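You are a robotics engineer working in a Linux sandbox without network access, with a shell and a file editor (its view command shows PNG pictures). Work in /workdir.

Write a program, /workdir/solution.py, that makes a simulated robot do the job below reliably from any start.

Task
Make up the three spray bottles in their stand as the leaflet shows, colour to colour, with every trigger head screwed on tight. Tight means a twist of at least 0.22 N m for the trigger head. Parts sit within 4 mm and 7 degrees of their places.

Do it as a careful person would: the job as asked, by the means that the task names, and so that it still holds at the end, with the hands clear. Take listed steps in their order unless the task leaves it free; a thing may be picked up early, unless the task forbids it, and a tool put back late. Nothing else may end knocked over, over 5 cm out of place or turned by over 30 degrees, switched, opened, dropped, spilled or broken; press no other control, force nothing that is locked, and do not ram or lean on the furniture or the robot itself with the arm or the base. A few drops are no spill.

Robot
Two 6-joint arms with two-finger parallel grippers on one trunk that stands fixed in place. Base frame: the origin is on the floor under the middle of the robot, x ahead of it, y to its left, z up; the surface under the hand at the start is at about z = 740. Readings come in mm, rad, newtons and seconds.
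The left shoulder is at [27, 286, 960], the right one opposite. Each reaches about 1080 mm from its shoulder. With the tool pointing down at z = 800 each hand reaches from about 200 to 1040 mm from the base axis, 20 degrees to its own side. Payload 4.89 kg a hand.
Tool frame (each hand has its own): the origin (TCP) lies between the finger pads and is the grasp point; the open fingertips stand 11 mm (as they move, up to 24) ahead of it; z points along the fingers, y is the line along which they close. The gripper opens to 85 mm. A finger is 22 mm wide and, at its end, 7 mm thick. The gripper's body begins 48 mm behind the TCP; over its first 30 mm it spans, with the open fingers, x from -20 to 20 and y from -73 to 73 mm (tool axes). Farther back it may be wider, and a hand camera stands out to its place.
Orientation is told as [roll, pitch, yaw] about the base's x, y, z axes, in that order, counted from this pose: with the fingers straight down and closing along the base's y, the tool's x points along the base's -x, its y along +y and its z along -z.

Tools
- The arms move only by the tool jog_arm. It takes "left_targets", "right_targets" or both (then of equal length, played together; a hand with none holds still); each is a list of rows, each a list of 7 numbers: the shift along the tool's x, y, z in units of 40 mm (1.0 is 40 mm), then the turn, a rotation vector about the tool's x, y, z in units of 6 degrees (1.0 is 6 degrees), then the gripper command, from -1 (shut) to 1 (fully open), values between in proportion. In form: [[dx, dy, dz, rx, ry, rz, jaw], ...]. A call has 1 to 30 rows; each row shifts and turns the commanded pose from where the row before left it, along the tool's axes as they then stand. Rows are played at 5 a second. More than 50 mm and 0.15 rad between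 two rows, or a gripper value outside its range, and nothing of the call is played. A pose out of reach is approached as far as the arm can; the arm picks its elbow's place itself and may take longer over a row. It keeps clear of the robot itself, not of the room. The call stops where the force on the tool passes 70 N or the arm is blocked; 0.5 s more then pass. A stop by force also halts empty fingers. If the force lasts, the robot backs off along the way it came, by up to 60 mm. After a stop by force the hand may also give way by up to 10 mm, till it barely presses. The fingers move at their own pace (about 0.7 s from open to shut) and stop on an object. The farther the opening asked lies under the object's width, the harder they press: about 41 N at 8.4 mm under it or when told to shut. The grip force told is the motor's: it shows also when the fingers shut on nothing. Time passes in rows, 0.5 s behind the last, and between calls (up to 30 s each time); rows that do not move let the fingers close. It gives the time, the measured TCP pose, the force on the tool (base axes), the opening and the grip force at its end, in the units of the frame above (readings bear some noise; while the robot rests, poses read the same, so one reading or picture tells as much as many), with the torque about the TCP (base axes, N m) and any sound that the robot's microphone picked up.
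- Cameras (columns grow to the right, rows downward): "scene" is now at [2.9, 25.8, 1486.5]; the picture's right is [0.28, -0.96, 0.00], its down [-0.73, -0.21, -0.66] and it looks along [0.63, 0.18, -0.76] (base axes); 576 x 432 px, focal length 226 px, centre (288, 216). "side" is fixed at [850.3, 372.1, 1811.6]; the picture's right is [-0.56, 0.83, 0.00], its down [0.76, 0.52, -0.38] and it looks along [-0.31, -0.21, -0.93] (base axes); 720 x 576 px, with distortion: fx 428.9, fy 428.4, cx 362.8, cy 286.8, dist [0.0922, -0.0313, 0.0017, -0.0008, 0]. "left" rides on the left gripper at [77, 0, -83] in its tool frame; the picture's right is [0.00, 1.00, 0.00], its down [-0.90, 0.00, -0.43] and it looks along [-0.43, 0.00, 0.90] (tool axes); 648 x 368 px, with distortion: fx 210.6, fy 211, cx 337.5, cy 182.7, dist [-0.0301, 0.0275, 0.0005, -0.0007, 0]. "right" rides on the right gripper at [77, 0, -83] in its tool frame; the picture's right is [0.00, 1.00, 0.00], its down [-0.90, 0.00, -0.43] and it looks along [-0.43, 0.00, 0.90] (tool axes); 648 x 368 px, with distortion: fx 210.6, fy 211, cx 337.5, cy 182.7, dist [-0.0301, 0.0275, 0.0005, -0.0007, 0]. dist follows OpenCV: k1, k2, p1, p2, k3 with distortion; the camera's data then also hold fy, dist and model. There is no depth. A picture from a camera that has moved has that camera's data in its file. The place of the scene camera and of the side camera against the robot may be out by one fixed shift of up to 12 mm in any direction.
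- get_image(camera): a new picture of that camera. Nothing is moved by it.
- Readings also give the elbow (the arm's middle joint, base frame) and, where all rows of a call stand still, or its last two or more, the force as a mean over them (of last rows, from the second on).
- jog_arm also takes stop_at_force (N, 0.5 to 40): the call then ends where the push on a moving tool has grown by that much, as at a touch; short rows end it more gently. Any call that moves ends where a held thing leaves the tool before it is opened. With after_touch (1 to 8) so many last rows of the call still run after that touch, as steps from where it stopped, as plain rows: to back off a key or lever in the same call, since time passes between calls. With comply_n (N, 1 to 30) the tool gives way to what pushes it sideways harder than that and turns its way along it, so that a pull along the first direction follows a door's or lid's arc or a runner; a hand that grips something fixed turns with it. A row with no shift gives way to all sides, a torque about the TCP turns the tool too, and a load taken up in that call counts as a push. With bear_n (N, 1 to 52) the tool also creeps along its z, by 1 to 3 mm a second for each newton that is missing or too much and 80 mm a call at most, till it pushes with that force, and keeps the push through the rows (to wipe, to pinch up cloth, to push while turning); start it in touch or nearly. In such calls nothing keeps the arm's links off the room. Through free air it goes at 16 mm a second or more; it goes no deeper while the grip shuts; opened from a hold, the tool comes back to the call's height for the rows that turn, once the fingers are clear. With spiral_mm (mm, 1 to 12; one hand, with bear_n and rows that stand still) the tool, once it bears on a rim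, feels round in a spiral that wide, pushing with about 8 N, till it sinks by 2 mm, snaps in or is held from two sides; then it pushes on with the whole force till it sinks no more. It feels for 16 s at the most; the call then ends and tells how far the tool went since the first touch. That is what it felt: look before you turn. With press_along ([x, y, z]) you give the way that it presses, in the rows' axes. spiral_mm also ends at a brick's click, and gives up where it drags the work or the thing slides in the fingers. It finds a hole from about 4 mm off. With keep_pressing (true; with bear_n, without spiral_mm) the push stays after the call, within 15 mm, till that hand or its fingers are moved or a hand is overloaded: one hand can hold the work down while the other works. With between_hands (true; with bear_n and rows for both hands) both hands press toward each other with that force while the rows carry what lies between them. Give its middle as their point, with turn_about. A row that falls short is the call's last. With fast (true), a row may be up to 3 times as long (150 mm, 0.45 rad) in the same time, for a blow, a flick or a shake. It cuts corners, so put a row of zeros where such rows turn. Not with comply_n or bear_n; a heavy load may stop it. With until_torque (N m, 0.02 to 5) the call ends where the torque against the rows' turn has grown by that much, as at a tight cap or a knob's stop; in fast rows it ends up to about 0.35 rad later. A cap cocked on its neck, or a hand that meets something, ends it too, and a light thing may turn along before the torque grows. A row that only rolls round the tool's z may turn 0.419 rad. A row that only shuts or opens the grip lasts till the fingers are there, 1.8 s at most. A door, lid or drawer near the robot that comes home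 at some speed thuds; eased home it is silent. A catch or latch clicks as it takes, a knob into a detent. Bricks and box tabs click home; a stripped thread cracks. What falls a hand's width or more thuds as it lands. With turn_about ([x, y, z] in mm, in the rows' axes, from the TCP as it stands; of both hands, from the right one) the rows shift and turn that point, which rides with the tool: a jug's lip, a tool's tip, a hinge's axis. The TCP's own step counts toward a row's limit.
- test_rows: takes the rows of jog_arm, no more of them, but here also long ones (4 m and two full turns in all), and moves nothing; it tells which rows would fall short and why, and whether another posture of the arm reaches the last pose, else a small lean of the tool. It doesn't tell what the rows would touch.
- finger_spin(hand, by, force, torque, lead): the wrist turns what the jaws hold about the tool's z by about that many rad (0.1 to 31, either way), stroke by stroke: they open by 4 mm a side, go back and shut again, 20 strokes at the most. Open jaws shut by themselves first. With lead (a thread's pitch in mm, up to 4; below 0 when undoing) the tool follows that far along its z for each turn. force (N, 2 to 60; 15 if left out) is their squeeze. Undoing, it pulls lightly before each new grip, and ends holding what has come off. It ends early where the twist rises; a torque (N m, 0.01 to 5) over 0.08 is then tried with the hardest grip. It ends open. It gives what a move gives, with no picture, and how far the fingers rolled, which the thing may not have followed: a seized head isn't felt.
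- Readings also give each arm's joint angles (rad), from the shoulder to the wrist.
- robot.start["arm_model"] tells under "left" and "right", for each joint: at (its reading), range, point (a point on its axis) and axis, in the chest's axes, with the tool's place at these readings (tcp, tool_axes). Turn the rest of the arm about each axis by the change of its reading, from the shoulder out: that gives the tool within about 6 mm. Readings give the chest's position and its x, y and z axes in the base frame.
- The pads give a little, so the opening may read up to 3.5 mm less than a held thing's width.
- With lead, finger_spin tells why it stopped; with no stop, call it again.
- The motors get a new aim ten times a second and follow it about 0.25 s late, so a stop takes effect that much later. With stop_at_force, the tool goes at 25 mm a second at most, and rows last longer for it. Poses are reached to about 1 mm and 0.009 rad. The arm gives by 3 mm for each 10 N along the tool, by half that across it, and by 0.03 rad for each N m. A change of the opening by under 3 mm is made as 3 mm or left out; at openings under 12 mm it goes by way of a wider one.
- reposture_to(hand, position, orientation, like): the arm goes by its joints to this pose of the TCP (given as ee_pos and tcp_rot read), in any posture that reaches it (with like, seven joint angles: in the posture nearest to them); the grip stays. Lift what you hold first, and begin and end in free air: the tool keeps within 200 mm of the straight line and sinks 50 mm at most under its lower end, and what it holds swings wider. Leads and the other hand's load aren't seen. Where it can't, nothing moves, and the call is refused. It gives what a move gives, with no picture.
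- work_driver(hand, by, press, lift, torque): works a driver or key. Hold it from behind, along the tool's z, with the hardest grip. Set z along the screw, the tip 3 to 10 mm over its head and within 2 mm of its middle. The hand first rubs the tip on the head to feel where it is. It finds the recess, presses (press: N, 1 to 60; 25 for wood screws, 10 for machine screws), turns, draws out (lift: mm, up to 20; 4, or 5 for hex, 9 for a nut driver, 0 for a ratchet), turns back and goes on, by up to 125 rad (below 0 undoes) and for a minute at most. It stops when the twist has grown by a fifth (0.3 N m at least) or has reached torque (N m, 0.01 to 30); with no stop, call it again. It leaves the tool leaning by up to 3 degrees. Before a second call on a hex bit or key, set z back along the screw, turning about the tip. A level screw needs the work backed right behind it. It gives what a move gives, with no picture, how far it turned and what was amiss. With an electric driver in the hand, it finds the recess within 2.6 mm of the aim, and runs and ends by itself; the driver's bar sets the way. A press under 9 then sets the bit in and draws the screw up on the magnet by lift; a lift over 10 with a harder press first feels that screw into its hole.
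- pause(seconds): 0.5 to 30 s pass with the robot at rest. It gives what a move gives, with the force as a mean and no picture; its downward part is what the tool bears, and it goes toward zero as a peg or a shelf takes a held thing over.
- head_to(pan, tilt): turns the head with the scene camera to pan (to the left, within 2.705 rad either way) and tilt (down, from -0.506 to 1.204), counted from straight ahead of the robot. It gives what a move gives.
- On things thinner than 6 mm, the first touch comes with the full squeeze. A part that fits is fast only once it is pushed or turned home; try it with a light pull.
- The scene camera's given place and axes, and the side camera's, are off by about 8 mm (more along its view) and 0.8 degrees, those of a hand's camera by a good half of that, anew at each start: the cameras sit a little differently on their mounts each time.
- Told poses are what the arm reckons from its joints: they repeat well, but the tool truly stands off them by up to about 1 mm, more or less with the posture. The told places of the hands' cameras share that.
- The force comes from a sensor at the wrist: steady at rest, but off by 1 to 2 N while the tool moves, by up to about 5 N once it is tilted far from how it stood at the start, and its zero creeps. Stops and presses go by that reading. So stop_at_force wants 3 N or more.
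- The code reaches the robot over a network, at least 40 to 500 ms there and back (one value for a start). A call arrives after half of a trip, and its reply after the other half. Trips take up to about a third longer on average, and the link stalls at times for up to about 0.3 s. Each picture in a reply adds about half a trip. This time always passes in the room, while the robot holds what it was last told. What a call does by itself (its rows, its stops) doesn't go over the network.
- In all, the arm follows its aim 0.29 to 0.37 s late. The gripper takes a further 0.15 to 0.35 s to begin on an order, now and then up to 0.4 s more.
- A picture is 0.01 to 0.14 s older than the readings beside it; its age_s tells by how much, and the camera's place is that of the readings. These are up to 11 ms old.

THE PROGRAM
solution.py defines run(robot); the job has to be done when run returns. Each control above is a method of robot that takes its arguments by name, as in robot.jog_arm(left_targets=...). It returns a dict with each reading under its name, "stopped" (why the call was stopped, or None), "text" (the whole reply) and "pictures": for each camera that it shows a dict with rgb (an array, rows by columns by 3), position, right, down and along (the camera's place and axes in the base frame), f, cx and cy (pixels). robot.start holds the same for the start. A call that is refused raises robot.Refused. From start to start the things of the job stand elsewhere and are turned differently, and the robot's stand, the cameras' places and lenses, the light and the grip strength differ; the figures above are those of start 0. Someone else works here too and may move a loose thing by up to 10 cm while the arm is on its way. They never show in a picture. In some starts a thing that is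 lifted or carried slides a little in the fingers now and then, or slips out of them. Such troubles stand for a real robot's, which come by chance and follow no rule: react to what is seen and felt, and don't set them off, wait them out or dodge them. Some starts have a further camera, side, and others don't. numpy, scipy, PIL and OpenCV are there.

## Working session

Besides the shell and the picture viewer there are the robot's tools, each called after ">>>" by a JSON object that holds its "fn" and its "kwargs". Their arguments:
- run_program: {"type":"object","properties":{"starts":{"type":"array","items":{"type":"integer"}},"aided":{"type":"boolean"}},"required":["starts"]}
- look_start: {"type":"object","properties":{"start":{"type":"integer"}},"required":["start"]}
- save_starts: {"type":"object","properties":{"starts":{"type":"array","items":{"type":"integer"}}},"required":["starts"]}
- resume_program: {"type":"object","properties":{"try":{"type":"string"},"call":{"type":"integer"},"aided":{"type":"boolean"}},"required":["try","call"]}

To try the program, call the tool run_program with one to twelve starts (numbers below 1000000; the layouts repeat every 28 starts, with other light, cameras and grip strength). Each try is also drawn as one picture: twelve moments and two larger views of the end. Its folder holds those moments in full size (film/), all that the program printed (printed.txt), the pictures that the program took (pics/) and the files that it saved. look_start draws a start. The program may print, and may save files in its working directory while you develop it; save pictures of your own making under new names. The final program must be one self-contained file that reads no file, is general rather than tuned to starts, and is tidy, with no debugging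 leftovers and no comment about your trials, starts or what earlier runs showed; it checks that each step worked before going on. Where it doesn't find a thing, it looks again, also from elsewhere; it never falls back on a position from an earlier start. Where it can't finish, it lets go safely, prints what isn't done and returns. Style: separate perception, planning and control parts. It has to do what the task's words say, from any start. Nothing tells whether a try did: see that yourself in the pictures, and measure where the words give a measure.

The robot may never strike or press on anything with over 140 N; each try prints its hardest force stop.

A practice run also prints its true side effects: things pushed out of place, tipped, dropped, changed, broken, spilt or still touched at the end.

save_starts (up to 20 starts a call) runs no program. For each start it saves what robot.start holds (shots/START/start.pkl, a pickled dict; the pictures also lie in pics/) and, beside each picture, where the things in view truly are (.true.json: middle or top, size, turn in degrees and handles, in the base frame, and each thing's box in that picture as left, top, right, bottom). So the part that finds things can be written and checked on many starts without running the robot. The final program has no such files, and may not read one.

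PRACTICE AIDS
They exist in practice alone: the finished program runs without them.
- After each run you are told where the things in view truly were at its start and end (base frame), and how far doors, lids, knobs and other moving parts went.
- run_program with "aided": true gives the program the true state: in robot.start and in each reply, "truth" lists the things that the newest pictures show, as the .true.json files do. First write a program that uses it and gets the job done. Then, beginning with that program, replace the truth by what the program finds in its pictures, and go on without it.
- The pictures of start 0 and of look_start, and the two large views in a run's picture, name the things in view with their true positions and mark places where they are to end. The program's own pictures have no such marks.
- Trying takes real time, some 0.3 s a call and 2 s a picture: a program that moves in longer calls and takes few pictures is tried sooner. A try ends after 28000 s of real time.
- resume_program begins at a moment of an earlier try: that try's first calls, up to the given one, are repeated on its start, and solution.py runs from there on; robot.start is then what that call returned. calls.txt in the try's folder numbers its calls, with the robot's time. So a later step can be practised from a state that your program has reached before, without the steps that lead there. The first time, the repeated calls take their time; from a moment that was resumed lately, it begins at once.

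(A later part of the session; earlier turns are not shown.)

```bash
cd /workdir/dev; cat p4_planning.py
```

```text
# ======================================================================================
# Planning
# ======================================================================================

class Kinematics:
    """Closed-form kinematics of one arm, elbow up and with the wrist as at the start."""

    def __init__(self, model, chest):
        joints = [0, 1, 3, 4, 5, 6]
        points = np.array(model["point"])[joints] + chest
        axes = np.array(model["axis"])[joints]
        normal = axes[1]
        self.base = points[0]
        self.limits = np.array(model["range"])[joints] + [0.06, -0.06]
        self.limits[2, 0] = 0.22
        self.limits[4] = 0.3, np.pi - 0.3
        self.upper, self.fore = (np.linalg.norm(np.cross(points[i + 1] - points[i], normal)) for i in (1, 2))
        self.wrist = np.linalg.norm(np.cross(points[4] - points[5], axes[5]))
        self.hand = abs((points[4] - chest - model["tcp"]) @ axes[5])
        self.offset = (points[4] - self.base) @ normal

    def solve(self, poses):
        """Joint angles for tool poses, and how far (rad) they stay inside their limits."""
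        along, across = poses[..., :3, 2], poses[..., :3, 1]
        centre = poses[..., :3, 3] - self.hand * along - self.base
        reach = np.sqrt(np.maximum(centre[..., 0] ** 2 + centre[..., 1] ** 2 - self.offset ** 2, 1.0))
        pan = np.arctan2(centre[..., 1], centre[..., 0]) - np.arctan2(self.offset, reach)
        out, normal = self.plane(pan)
        link = unit(np.cross(along, normal))
        link_out, link_up = (link * out).sum(-1), link[..., 2]
        far, high = reach - self.wrist * link_out, centre[..., 2] - self.wrist * link_up
        cosine = (far ** 2 + high ** 2 - self.upper ** 2 - self.fore ** 2) / (2 * self.upper * self.fore)
        elbow = np.arccos(np.clip(cosine, -1, 1))
        lift = np.arctan2(far, high) - np.arctan2(self.fore * np.sin(elbow), self.upper + self.fore * cosine)
        bend = lift + elbow - np.arctan2(-link_up, link_out)
        swing = np.arccos(np.clip((normal * along).sum(-1), -1, 1))
        level = np.cross(link, along)
        roll = np.arctan2((across * link).sum(-1), (across * level).sum(-1))
        joints = np.stack([pan, lift, elbow, bend, swing, roll], -1)
        slack = np.minimum(joints - self.limits[:, 0], self.limits[:, 1] - joints).min(-1)
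        return joints, np.where(reach > 1.0, slack, -1.0)

    @staticmethod
    def plane(pan):
        zero = np.zeros_like(pan)
        return np.stack([np.cos(pan), np.sin(pan), zero], -1), np.stack([-np.sin(pan), np.cos(pan), zero], -1)

    def forward(self, joints):
        """Tool poses for joint angles, and the elbow and wrist points on the way there."""
        pan, lift, elbow, bend, swing, roll = np.moveaxis(joints, -1, 0)
        out, normal = self.plane(pan)

        def ray(angle):
            return np.sin(angle)[..., None] * out + np.cos(angle)[..., None] * UP

        knee = self.base + self.upper * ray(lift)
        first = knee + self.fore * ray(lift + elbow)
        second = first + self.offset * normal
        link = ray(lift + elbow - bend + np.pi / 2)
        third = second + self.wrist * link
        along = np.cos(swing)[..., None] * normal + np.sin(swing)[..., None] * np.cross(normal, link)
        across = np.cos(roll)[..., None] * np.cross(link, along) + np.sin(roll)[..., None] * link
        poses = np.zeros(pan.shape + (4, 4))
        poses[..., :3, :] = np.stack([np.cross(across, along), across, along, third + self.hand * along], -1)
        poses[..., 3, 3] = 1
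        return poses, np.stack([knee, first, second, third], -2)

    def chain(self, pose):
        """The corners of the arm, from the shoulder to the tool, when the tool has this pose."""
        elbow, first, second, third = self.forward(self.solve(pose)[0])[1]
        aside = second - first
        return [self.base, self.base + aside, elbow + aside, elbow, first, second, third, pose[:3, 3]]


@functools.cache
def hand_spheres(opening):
    """Spheres that cover the hand, in the tool's frame: x, y, z, radius, and the room that each should have."""
    half, tip = opening / 2, fingertip(opening)
    finger = [(x, half + 3.5, tip - back, 3.7, 7) for x in (-7.5, 0, 7.5) for back in (3.6, 12, 24)]
    finger += [(x, half + 8.5, tip - back, 5.5, 7) for x in (-2.5, 2.5) for back in (9, 19, 30)]
    finger += [(-9, half + 10, tip - 45, 11, 10), (9, half + 10, tip - 45, 11, 10), (0, half + 22, tip - 48, 13, 10),
               (0, half / 2 + 40, tip / 2 - 66, 16, 12), (0, 54, -86, 19, 15), (0, 12, -90, 30, 15)]
    body = [(0, 0, z, 44, 20) for z in (-120, -155, -190, -225)]
    body += [(84, 0, -97, 30, 20), (50, 0, -110, 22, 20)] + [(-42, y, z, 16, 12) for y in (-8, 8) for z in (-92, -110)]
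    return np.vstack([finger, np.array(finger) * (1, -1, 1, 1, 1), body])


def segment_distances(points, start, end):
    run = end - start
    share = np.clip(((points - start) * run).sum(-1, keepdims=True) / (run ** 2).sum(-1, keepdims=True), 0, 1)
    return np.linalg.norm(points - start - share * run, axis=-1)


class Grip:
    """A way to pinch a part across the z axis of a frame in it, with the tool's poses in the part's frame that do it.

    The tool leans from that axis toward each azimuth, with the pads' lowest corner at the frame's origin.
    The pads go in deeper by the sink, even if they then touch what the part rests on.
    For each pose, a spin turns a round part about its axis such that the tool leans toward +x.
    """

    def __init__(self, frame, width, opening, squeeze, azimuths, leans, cost=0.0, deepest=-9, seating=True, sink=0.0):
        self.width, self.opening, self.squeeze, self.seating, self.sink = width, opening, squeeze, seating, sink
        poses = []
        for azimuth, lean in itertools.product(azimuths, leans):
            side = -1 if lean < 0 else 1
            corner = max(np.interp(abs(lean), (0, 15, 30, 45, 60, 90), (11, 5, 3, 0, -3, -9)), deepest)
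            poses.append(frame @ turn(z=azimuth) @ shift(side * corner)
                         @ turn(y=180 + lean) @ shift(side * 11, 0, -fingertip(width)))
        self.poses = np.array(poses)
        aside = np.where(np.cross(self.poses[:, :3, 1], UP)[:, None] @ self.poses[:, :3, 2:3] > 1e-6, -1, 1)[:, 0] * self.poses[:, :3, 1]
        self.spins = np.array([turn(z=np.arctan2(x, y) / DEG) for x, y, _ in aside])
        self.leans = np.round([180 - tilt_of(pose) for pose in poses])
        self.costs = cost + np.abs(np.tile(leans, len(azimuths))) / 40


ALL_ROUND = range(0, 360, 15)
STEEP = (0, 15, -15, 30, -30)
FLAT = (45, -45, 60, -60, 75, -75)
SIDEWAYS = (62, -62, 73, -73, 85, -85, 103, -103)
GRIPS = {
    "bottle": [Grip(shift(z=143), 26.5, 48, 12, ALL_ROUND, STEEP + FLAT),
               Grip(shift(z=143), 26.5, 36, 12, ALL_ROUND, STEEP + FLAT, cost=2),
               *[Grip(frame, width, width + 19, width - 6, azimuths, FLAT[2:], cost=6)
                 for frame in (shift(z=75), shift(z=35) @ turn(x=180)) for width, azimuths in ((43, (0, 180)), (65, (90, 270)))]],
    "collar": [Grip(shift(z=-2.8), 43, 58, 36, ALL_ROUND, STEEP + (60,), sink=1.5),
               Grip(shift(z=-2.8), 43, 51, 36, ALL_ROUND, STEEP + (60,), cost=2, sink=1.5),
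               Grip(shift(z=2.8) @ turn(x=180), 43, 55, 33, ALL_ROUND, STEEP + FLAT[:4] + (52, -52, 66, -66, 71, -71), cost=1)],
    "tube": [Grip(shift(z=163.8), 10, 20, 4, ALL_ROUND, STEEP),
             Grip(shift(z=163), 10, 20, 4, ALL_ROUND, FLAT[:4], cost=3, deepest=1),
             Grip(shift(z=163), 10, 20, 4, ALL_ROUND, (75, -75, 88, -88), cost=1.5, deepest=-5),
             *[Grip(shift(z=z), 6, 18, 2, ALL_ROUND, (75, -75, 88, -88), cost, -4.5, seating=False) for z, cost in ((118, 4), (80, 5))]],
    "head": [Grip(shift(z=34.5), 28, 50, 14, (90, 270), STEEP),
             Grip(shift(z=34.5), 28, 39, 14, (90, 270), STEEP, cost=2),
             Grip(shift(z=2.5), 34, 45, 24, (0, 180), SIDEWAYS),
             Grip(shift(z=2.5), 34, 41, 24, (0, 180), SIDEWAYS, cost=2),
             Grip(shift(z=2.5), 34, 42, 24, (-15, 15, 165, 195), SIDEWAYS, cost=2),
             *[Grip(shift(-side * 8, 7, 33.3) @ turn(y=side * 90), 67, 80, 57, (90, 270), STEEP, cost=4, seating=False)
               for side in (1, -1)],
             Grip(shift(0, -10, 44), 28, 44, 14, (90, 270), SIDEWAYS, cost=6),
             Grip(shift(z=15) @ turn(x=180), 35, 48, 24, ALL_ROUND, STEEP + FLAT, cost=4, seating=False)]}
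SEATING_LEAN = {"bottle": 30, "collar": 105, "tube": 90, "head": 105}
LIFTS = {"bottle": 35, "collar": 30, "tube": 55, "head": 40}
HOVERS = {"bottle": 47, "collar": 44, "tube": 172, "head": 40}
STAND_OFF = 80
TIPPING = turn(y=-63)
TURNED_OVER = {"collar": TIPPING, "head": turn(y=94)}
PARKING = {"left": tool_pose((380, 760, 1150)), "right": tool_pose((380, -700, 1150))}
TRIPLET = np.array([shift(), shift(0, 35, 0), shift(30, 17, 14)])


@dataclasses.dataclass
class Move:
    """How an arm takes a part and where it puts it: on its seat, or on the table if the seat is None."""
    arm: object
    part: Part
    grip: Grip
    grasp: np.ndarray
    lift: np.ndarray
    target: np.ndarray
    seat: Part
    cost: float
    origin: np.ndarray = None

    @property
    def spheres(self):
        """Spheres that cover the hand and the part in it."""
        points = apply(inverse(self.grasp), self.part.shape.skin(12))
        return np.vstack([hand_spheres(self.grip.width), np.c_[points, np.zeros(len(points)), np.full(len(points), 12)]])

    def masked(self, views):
        """Views from the holding hand, leaving out what the part covers."""
        return [view.without(self.part.shape, view.tool @ inverse(self.grasp)) for view in views]

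    @property
    def hover(self):
        return (HOVERS if self.seat else LIFTS)[self.part.kind]


class Space:
    """The free space over the table. Whatever isn't a part is taken to be solid down to the table.

    While one arm moves, the other one is taken to be parked, unless it holds something.
    """

    def __init__(self, scene):
        self.scene, self.clutter, self.columns = scene, None, None

    def obstacles(self, without):
        scene = self.scene
        if scene.clutter is not self.clutter:
            self.clutter = scene.clutter
            tops = self.clutter[np.argsort(-self.clutter[:, 2]), :3]
            tops = tops[np.unique(np.round(tops[:, :2] / 3), axis=0, return_index=True)[1]]
            columns = np.vstack([tops[tops[:, 2] - depth > TABLE] - depth * UP for depth in range(0, 300, 7)])
            self.columns = cKDTree(columns[scene.apart(columns, 5)], balanced_tree=False)
        skins = [apply(part.pose, part.shape.skin(4)) for part in scene.parts if part is not without and part.pose is not None]
        return [self.columns, cKDTree(np.vstack(skins), balanced_tree=False)]

    @staticmethod
    def distances(obstacles, points, farthest):
        return np.minimum.reduce([tree.query(points, distance_upper_bound=farthest)[0] for tree in obstacles])

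    def room(self, obstacles, arm, joints, spheres):
        """For each posture and each sphere of hand, load and wrist: its room (mm), and what it should have."""
        poses, links = arm.kinematics.forward(joints)
        elbow, first, second, third = np.moveaxis(links, 1, 0)
        wrist = np.stack([third, second, first, (first + second) / 2, 0.8 * first + 0.2 * elbow, 0.6 * first + 0.4 * elbow], 1)
        centres = np.concatenate([np.einsum("nij,kj->nki", poses[:, :3, :3], spheres[:, :3]) + poses[:, None, :3, 3], wrist], 1)
        radii, wanted = np.r_[spheres[:, 3], 65, 65, 65, 55, 55, 55], np.r_[spheres[:, 4], [25] * 6]
        room = np.empty(centres.shape[:2])
        for small, farthest in (radii < 20, 52), (radii >= 20, 100):
            room[:, small] = self.distances(obstacles, centres[:, small], farthest) - radii[small]
        over_table = centres[..., 2] - TABLE - radii
        room = np.minimum(room, np.where(radii > 15, over_table, 5 * (over_table - 1)))
        base, aside = arm.kinematics.base, second - first
        other = arm.other.kinematics.chain(arm.other.pose if arm.other.gripping else PARKING[arm.other.side])
        hand = np.flatnonzero((spheres[:, 3] > 15) & (spheres[:, 2] > -160))
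        bulky = np.flatnonzero(radii[:len(spheres) + 2] > 15)
        capsules = [(elbow, first, 44, hand), (base + aside, elbow + aside, 58, bulky), (base, base + aside, 66, bulky),
                    (base, base * (1, 1, 0), 85, bulky), (UP, 1500 * UP, 110, bulky)]
        capsules += [(start, end, 80, np.flatnonzero(radii > 12)) for start, end in zip(other, other[1:])]
        for start, end, radius, which in capsules:
            reach = segment_distances(centres[:, which], start[..., None, :], end[..., None, :])
            room[:, which] = np.minimum(room[:, which], reach - radius - np.minimum(radii[which], 50))
        return np.minimum(room, 30), wanted


class Planner:
    """Chooses grasps, places, viewpoints and routes that keep clear of what the scene holds."""

    def __init__(self, scene, arms):
        self.scene, self.arms, self.space = scene, arms, Space(scene)
        self.shunned = []

    def shun(self, pose):
        """Makes poses like one that didn't work out dearer."""
        self.shunned.append(pose)

    @staticmethod
    def above_table(poses, spheres):
        """A quick test of whether the hand stays out of the table in these poses."""
        return (poses[..., 2, :3] @ spheres[:, :3].T - spheres[:, 3]).min(-1) + poses[..., 2, 3] > TABLE - 2

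    def price(self, obstacles, arm, stations, spheres):
        """What it costs to pass each list of tool poses: nothing with room to spare, infinity if it can't be done."""
        joints, slack = arm.kinematics.solve(stations)
        slack = np.where(np.ptp(joints[..., 5], axis=1) < 2, slack.min(1), -1)
        costs = np.full(len(stations), np.inf)
        able = np.flatnonzero((slack > 0) & self.above_table(stations, spheres).all(1))
        room = np.full((len(able), 1), np.inf)
        for station in range(stations.shape[1]):
            if len(able):
                here, wanted = self.space.room(obstacles, arm, joints[able, station], spheres)
                able, room = able[here.min(1) > -2], np.minimum(room, here)[here.min(1) > -2]
        if len(able):
            crowding = (np.maximum(1 - room / wanted, 0) ** 2).sum(1) + 8 * np.maximum(1 - room.min(1) / 2, 0) ** 2
            costs[able] = crowding + 3 * np.maximum(1 - slack[able] / 0.3, 0) ** 2
        for pose in self.shunned:
            near = np.linalg.norm(stations[..., :3, 3] - pose[:3, 3], axis=-1) < 25
            costs += 6 * (near & ((stations[..., :3, :3] * pose[:3, :3]).sum((-1, -2)) > 2.85)).any(1)
        return costs

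    def price_handling(self, obstacles, arm, grip, tools, rises):
        """The cost of the open hand's way to each of these tool poses, and of the shut hand's way up."""
        ways = np.array([shift(z=-back) for back in (0, 10, 25, 50, STAND_OFF)])
        costs = self.price(obstacles, arm, tools[:, None] @ ways, hand_spheres(grip.opening))
        able = np.isfinite(costs)
        steps = np.vstack([np.linspace(a, b, 3) for a, b in zip([np.zeros(3), *rises], rises)])
        raised = np.array([shift(*step) for step in steps]) @ tools[able, None]
        costs[able] += self.price(obstacles, arm, raised, hand_spheres(grip.width)) / 2
        return costs

    def way_out(self, obstacles, part, pose):
        """The shifts that bring a part clear: straight up, or first along its axis from under something."""
        rise, along = LIFTS[part.kind] * UP, pose[:3, 2] * (1, 1, 0)
        ways = [[rise]] + [[6 * UP, 6 * UP + far * along, rise + far * along] for far in (-50, 50, -100, 100)]
        skin = apply(pose, part.shape.skin(6))
        skin = skin[skin[:, 2] > pose[2, 3] + 45] if part.kind == "tube" and tilt_of(pose) < 20 else skin

        def crowding(way):
            steps = np.vstack([np.linspace(a, b, 5)[1:] for a, b in zip([np.zeros(3), *way], way)])
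            return (self.space.distances(obstacles, skin + steps[:, None], 4) < 3).sum() + 25 * len(way)

        return np.array(min(ways, key=crowding))

    def moves(self, part, pose, targets, seat):
        """Ways to bring a part from this pose to each of the targets, the cheapest first."""
        obstacles = self.space.obstacles(part)
        lift, hover = self.way_out(obstacles, part, pose), (HOVERS if seat else LIFTS)[part.kind]
        steepest = 0 if part.seat else SEATING_LEAN[part.kind] if seat else 180
        best = {}
        for arm, grip in itertools.product(self.arms, GRIPS[part.kind]):
            usable = np.flatnonzero(grip.leans <= steepest)
            if not len(usable) or (seat and not grip.seating):
                continue
            picks = grip.costs[usable] + self.price_handling(obstacles, arm, grip, pose @ grip.poses[usable], lift)
            order = np.argsort(picks)
            pairs = [(index, target) for index in order[np.isfinite(picks[order])] for target in range(len(targets))]
            if not pairs or picks.min() > 3 + min((move.cost for move in best.values()), default=np.inf):
                continue
            index, target = np.array(pairs).T
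            goals = targets[target] @ grip.spins[usable[index]] if part.round else targets[target]
            tools = goals @ grip.poses[usable[index]]
            joints, slack = arm.kinematics.solve(tools)
            travel = np.abs(joints - arm.kinematics.solve(pose @ grip.poses[usable[index]])[0]).sum(1) / 8
            realigning = 0.04 * target * (part.kind == "head" and seat is not None)
            possible = (slack > 0) & (tools[:, 2, 2] < 0.3) & self.above_table(tools, hand_spheres(grip.opening))
            hopeful = np.where(possible, picks[index] + travel + realigning, np.inf)
            tried = np.argsort(hopeful)[:min(np.isfinite(hopeful).sum(), 600)]
            if len(tried):
                costs = hopeful[tried] + self.price_handling(obstacles, arm, grip, tools[tried], [hover * UP])
                for cost, k in zip(costs, tried):
                    place = tuple(apply(goals[k], part.shape.middle).round(-1))
                    if cost < (best[place].cost if place in best else np.inf):
                        grasp = shift(z=-grip.sink) @ grip.poses[usable[index[k]]]
                        best[place] = Move(arm, part, grip, grasp, lift, goals[k], seat, cost)
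        return sorted(best.values(), key=lambda move: move.cost)

    def places(self, part, pose, tilt):
        """Poses on bare spots of the table in which a part has room, with this tilt."""
        rests = np.array(resting(part.shape, tilt, range(0, 360, 20), height=12 * (tilt is TIPPING)))
        obstacles = self.space.obstacles(part)
        spots = self.scene.spots[self.scene.spots[:, 2] > (42 if part.kind == "bottle" else 32)]
        room = self.space.distances(obstacles, np.c_[spots[:, :2], np.full(len(spots), TABLE + 40)], 130)
        merit = np.minimum(room, 130) + np.minimum(spots[:, 2], 60) - np.linalg.norm(spots[:, :2] - pose[:2, 3], axis=1) / 6
        chosen = []
        for spot in spots[np.argsort(-merit), :2]:
            if len(chosen) < 14 and all(np.linalg.norm(spot - other) > 60 for other in chosen):
                chosen.append(spot)
        poses = np.array([shift(*spot) @ rest for spot in chosen for rest in rests]).reshape(-1, 4, 4)
        skin = part.shape.skin(12)
        return poses[[self.space.distances(obstacles, apply(place, skin), 15).min() > 14 for place in poses]]

    def next_move(self, part, pose, seat, targets, stops=2):
        """The first move on a part's way to its seat.

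        If need be, it is first pulled into the open, and stood up. Of things that lie upside down, a head is laid on
        its side, and a collar is set on its rim, so far over that it drops the right way up.
        """
        upright = tilt_of(pose) < 30
        options = self.moves(part, pose, targets, seat)[:1] if upright or part.kind != "bottle" else []
        righted = TURNED_OVER.get(part.kind, turn()) if tilt_of(pose) > 120 else turn()
        as_it_lies = {"tube": turn(y=-86.4), "collar": turn(y=-tilt_of(pose))}.get(part.kind, shift(*-pose[:3, 3]) @ pose)
        for left, tilt in enumerate([righted, as_it_lies][:min(stops, 1 if upright else 2)]):
            stable = part.kind != "tube" or tilt_of(tilt) > 75
            if stable and not part.seat and not any(option.cost < 12 for option in options):
                for move in self.moves(part, pose, self.places(part, pose, tilt), None)[:6]:
                    onward = self.next_move(part, move.target, seat, targets, left)
                    if onward:
                        options.append(dataclasses.replace(move, cost=move.cost + onward.cost + 2))
                        break
        return min(options, key=lambda move: move.cost, default=None)

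    def viewpoint(self, point, distance, arms, spheres, subject, toward):
        """An arm and three tool poses from which its camera has a free sight of a point, from near one of some directions."""
        toward = unit(np.reshape(toward, (-1, 3)))
        pitches = (-30, -15, 0, 15, 30) if toward[0, 2] > 0.6 else (-60, -45, -30, -15, 45, 60)
        sight = np.array([-0.30, 0, 0.954])
        poses = np.array([tool_pose(point, yaw, pitch, roll) @ shift(*-((77, 0, -83) + sight * distance * scale))
                          for yaw in range(0, 360, 30) for pitch in pitches for roll in (-25, 0, 25)
                          for scale in (1, 1.4)])
        lines = np.einsum("nij,j->ni", poses[:, :3, :3], -sight)
        rays = point + lines[:, None] * np.arange(40, distance, 12)[:, None]
        hidden = np.maximum(1 - self.space.distances(self.space.obstacles(subject), rays, 25).min(1) / 25, 0)
        costs = 10 * hidden ** 2 + 8 * (1 - (lines @ toward.T).max(1)) + np.tile((0, 3), len(poses) // 2)
        obstacles, options = self.space.obstacles(None), []
        for arm in arms:
            travel = np.abs(arm.kinematics.solve(poses)[0] - arm.kinematics.solve(arm.pose)[0]).sum(1) / 6
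            total = costs + travel + self.price(obstacles, arm, poses[:, None] @ TRIPLET, spheres + (0, 0, 0, 0, 20))
            options.append((total.min(), arm, poses[total.argmin()] @ TRIPLET))
        cost, arm, triplet = min(options, key=lambda option: option[0])
        return (arm, triplet) if np.isfinite(cost) else None

    @staticmethod
    def twist_room(arm, sense):
        """How many degrees the upright hand can still turn; a sense of -1 is clockwise from above."""
        roll = arm.kinematics.solve(arm.pose)[0][5]
        direction = np.sign(wrap(arm.kinematics.solve(arm.pose @ turn(z=-sense))[0][5] - roll, 2 * np.pi))
        return (arm.kinematics.limits[5, 1] - direction * roll) / DEG

    def peek(self, move, hover):
        """A tool pose near the hovering one from which the camera sees past the held part."""
        poses = np.array([shift(z=rise) @ hover @ shift(x, y) for x, y in ((-30, 50), (-30, -50), (0, 40), (0, -40), (0, 0))
                          for rise in (25, 0)])
        costs = self.price(self.space.obstacles(move.part), move.arm, poses[:, None], move.spheres)
        return poses[np.argmin(costs + np.arange(len(poses)) // 4)]

    def routes(self, arm, start, goal, spheres, carried=None):
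        """Lists of tool poses that lead to a goal: straight there, or along the tool's z at first or at last, or round about."""
        obstacles = self.space.obstacles(carried)

        def waypoints():
            for leave, arrive in (0, 0), (0, 90), (90, 0), (90, 90), (160, 160):
                between = np.array([start @ shift(z=-leave), goal @ shift(z=-arrive)])
                if not leave + arrive or arm.kinematics.solve(between)[1].min() > 0:
                    yield between
            yield from zip(self.escapes(obstacles, arm, start, spheres), self.escapes(obstacles, arm, goal, spheres))

        for between in waypoints():
            poses = self.arch(obstacles, arm, np.array([start, *between, goal]), spheres)
            if poses is not None:
                yield self.in_rows(poses)

    def escapes(self, obstacles, arm, pose, spheres):
        """A few high, upright and roomy poses to which the joints can turn evenly from this one."""
        start, limits = arm.kinematics.solve(pose)[0], arm.kinematics.limits
        ends = start + np.random.default_rng(0).normal(0, (0.25, 0.25, 0.35, 0.7, 0.6, 0.3), (800, 6))
        ends = ends[((ends > limits[:, 0]) & (ends < limits[:, 1])).all(1)]
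        room = self.space.room(obstacles, arm, start[None], spheres)[0]
        least = np.minimum(room, 4) - 1
        for share in np.linspace(0.15, 1, 18) ** 2:
            if len(ends):
                room = self.space.room(obstacles, arm, start + share * (ends - start), spheres)[0]
                ends, room = ends[(room > least).all(1)], room[(room > least).all(1)]
        poses = arm.kinematics.forward(ends)[0]
        return poses[np.argsort(300 * poses[:, 2, 2] - np.minimum(poses[:, 2, 3], 1200) - 10 * room[:len(ends)].min(1))[:4]]

    def arch(self, obstacles, arm, ends, spheres):
        """Tool poses through four given ones, with the joints turning evenly: up from the second, down to the third."""
        kinematics, best = arm.kinematics, (np.inf, None)
        fixed = kinematics.solve(ends)[0]
        for height in ends[1:3, 2, 3].min() + np.array([0, 40, 80, 120, 170, 220, 280, 340, 400]):
            keys = [*fixed[:2], *(self.raised(kinematics, end, height) for end in ends[1:3]), *fixed[2:]]
            joints = np.vstack([np.linspace(a, b, int((np.abs(b - a) / (1, 1, 1, 2, 2, 4)).max() / 0.012) + 2)
                                for a, b in zip(keys, keys[1:])])
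            poses = kinematics.forward(joints)[0]
            room = self.space.room(obstacles, arm, joints, spheres)[0]
            way = np.r_[0, np.cumsum(np.linalg.norm(np.diff(poses[:, :3, 3], axis=0), axis=1))][:, None]
            wanted = np.minimum(np.minimum(room[0] + 0.2 * way, room[-1] + 0.2 * (way[-1] - way)), 29)
            lack = np.linalg.norm(np.maximum(wanted - room, 0).max(0) * np.where(room.min(0) < 10, 3, 1))
            if lack < 0.9 * best[0] and (room > np.minimum(wanted, 4) - 2.5).all():
                best = lack, poses
            if best[0] < 6:
                break
        return best[1]

    @staticmethod
    def raised(kinematics, pose, height):
        """The joint angles that hold the tool at this height over a pose, drawn in if that is out of reach."""
        inward, rise = unit((kinematics.base - pose[:3, 3]) * (1, 1, 0)), max(height - pose[2, 3], 0)
        poses = np.array([shift(*(share * rise * UP + pull * inward)) @ pose
                          for share in (1, 0.5) for pull in range(0, 2 * int(rise) + 1, 20)] + [pose])
        joints, slack = kinematics.solve(poses)
        alike = np.abs(joints - joints[-1]).max(1) < 2
        return joints[np.argmax(np.r_[(slack > 0)[:-1], True] & alike)]

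    @staticmethod
    def in_rows(poses):
        """Fewer poses along the same path, about one row's length apart."""
        steps = [max(np.divide(gap(a, b), (40, 7))) for a, b in zip(poses, poses[1:])]
        lengths = np.r_[0, np.cumsum(steps)]
        stations = np.interp(np.linspace(0, lengths[-1], int(lengths[-1]) + 2)[1:], lengths, np.arange(len(poses)))
        return [blend(poses[int(k)], poses[min(int(k) + 1, len(poses) - 1)], k % 1) for k in stations]
```

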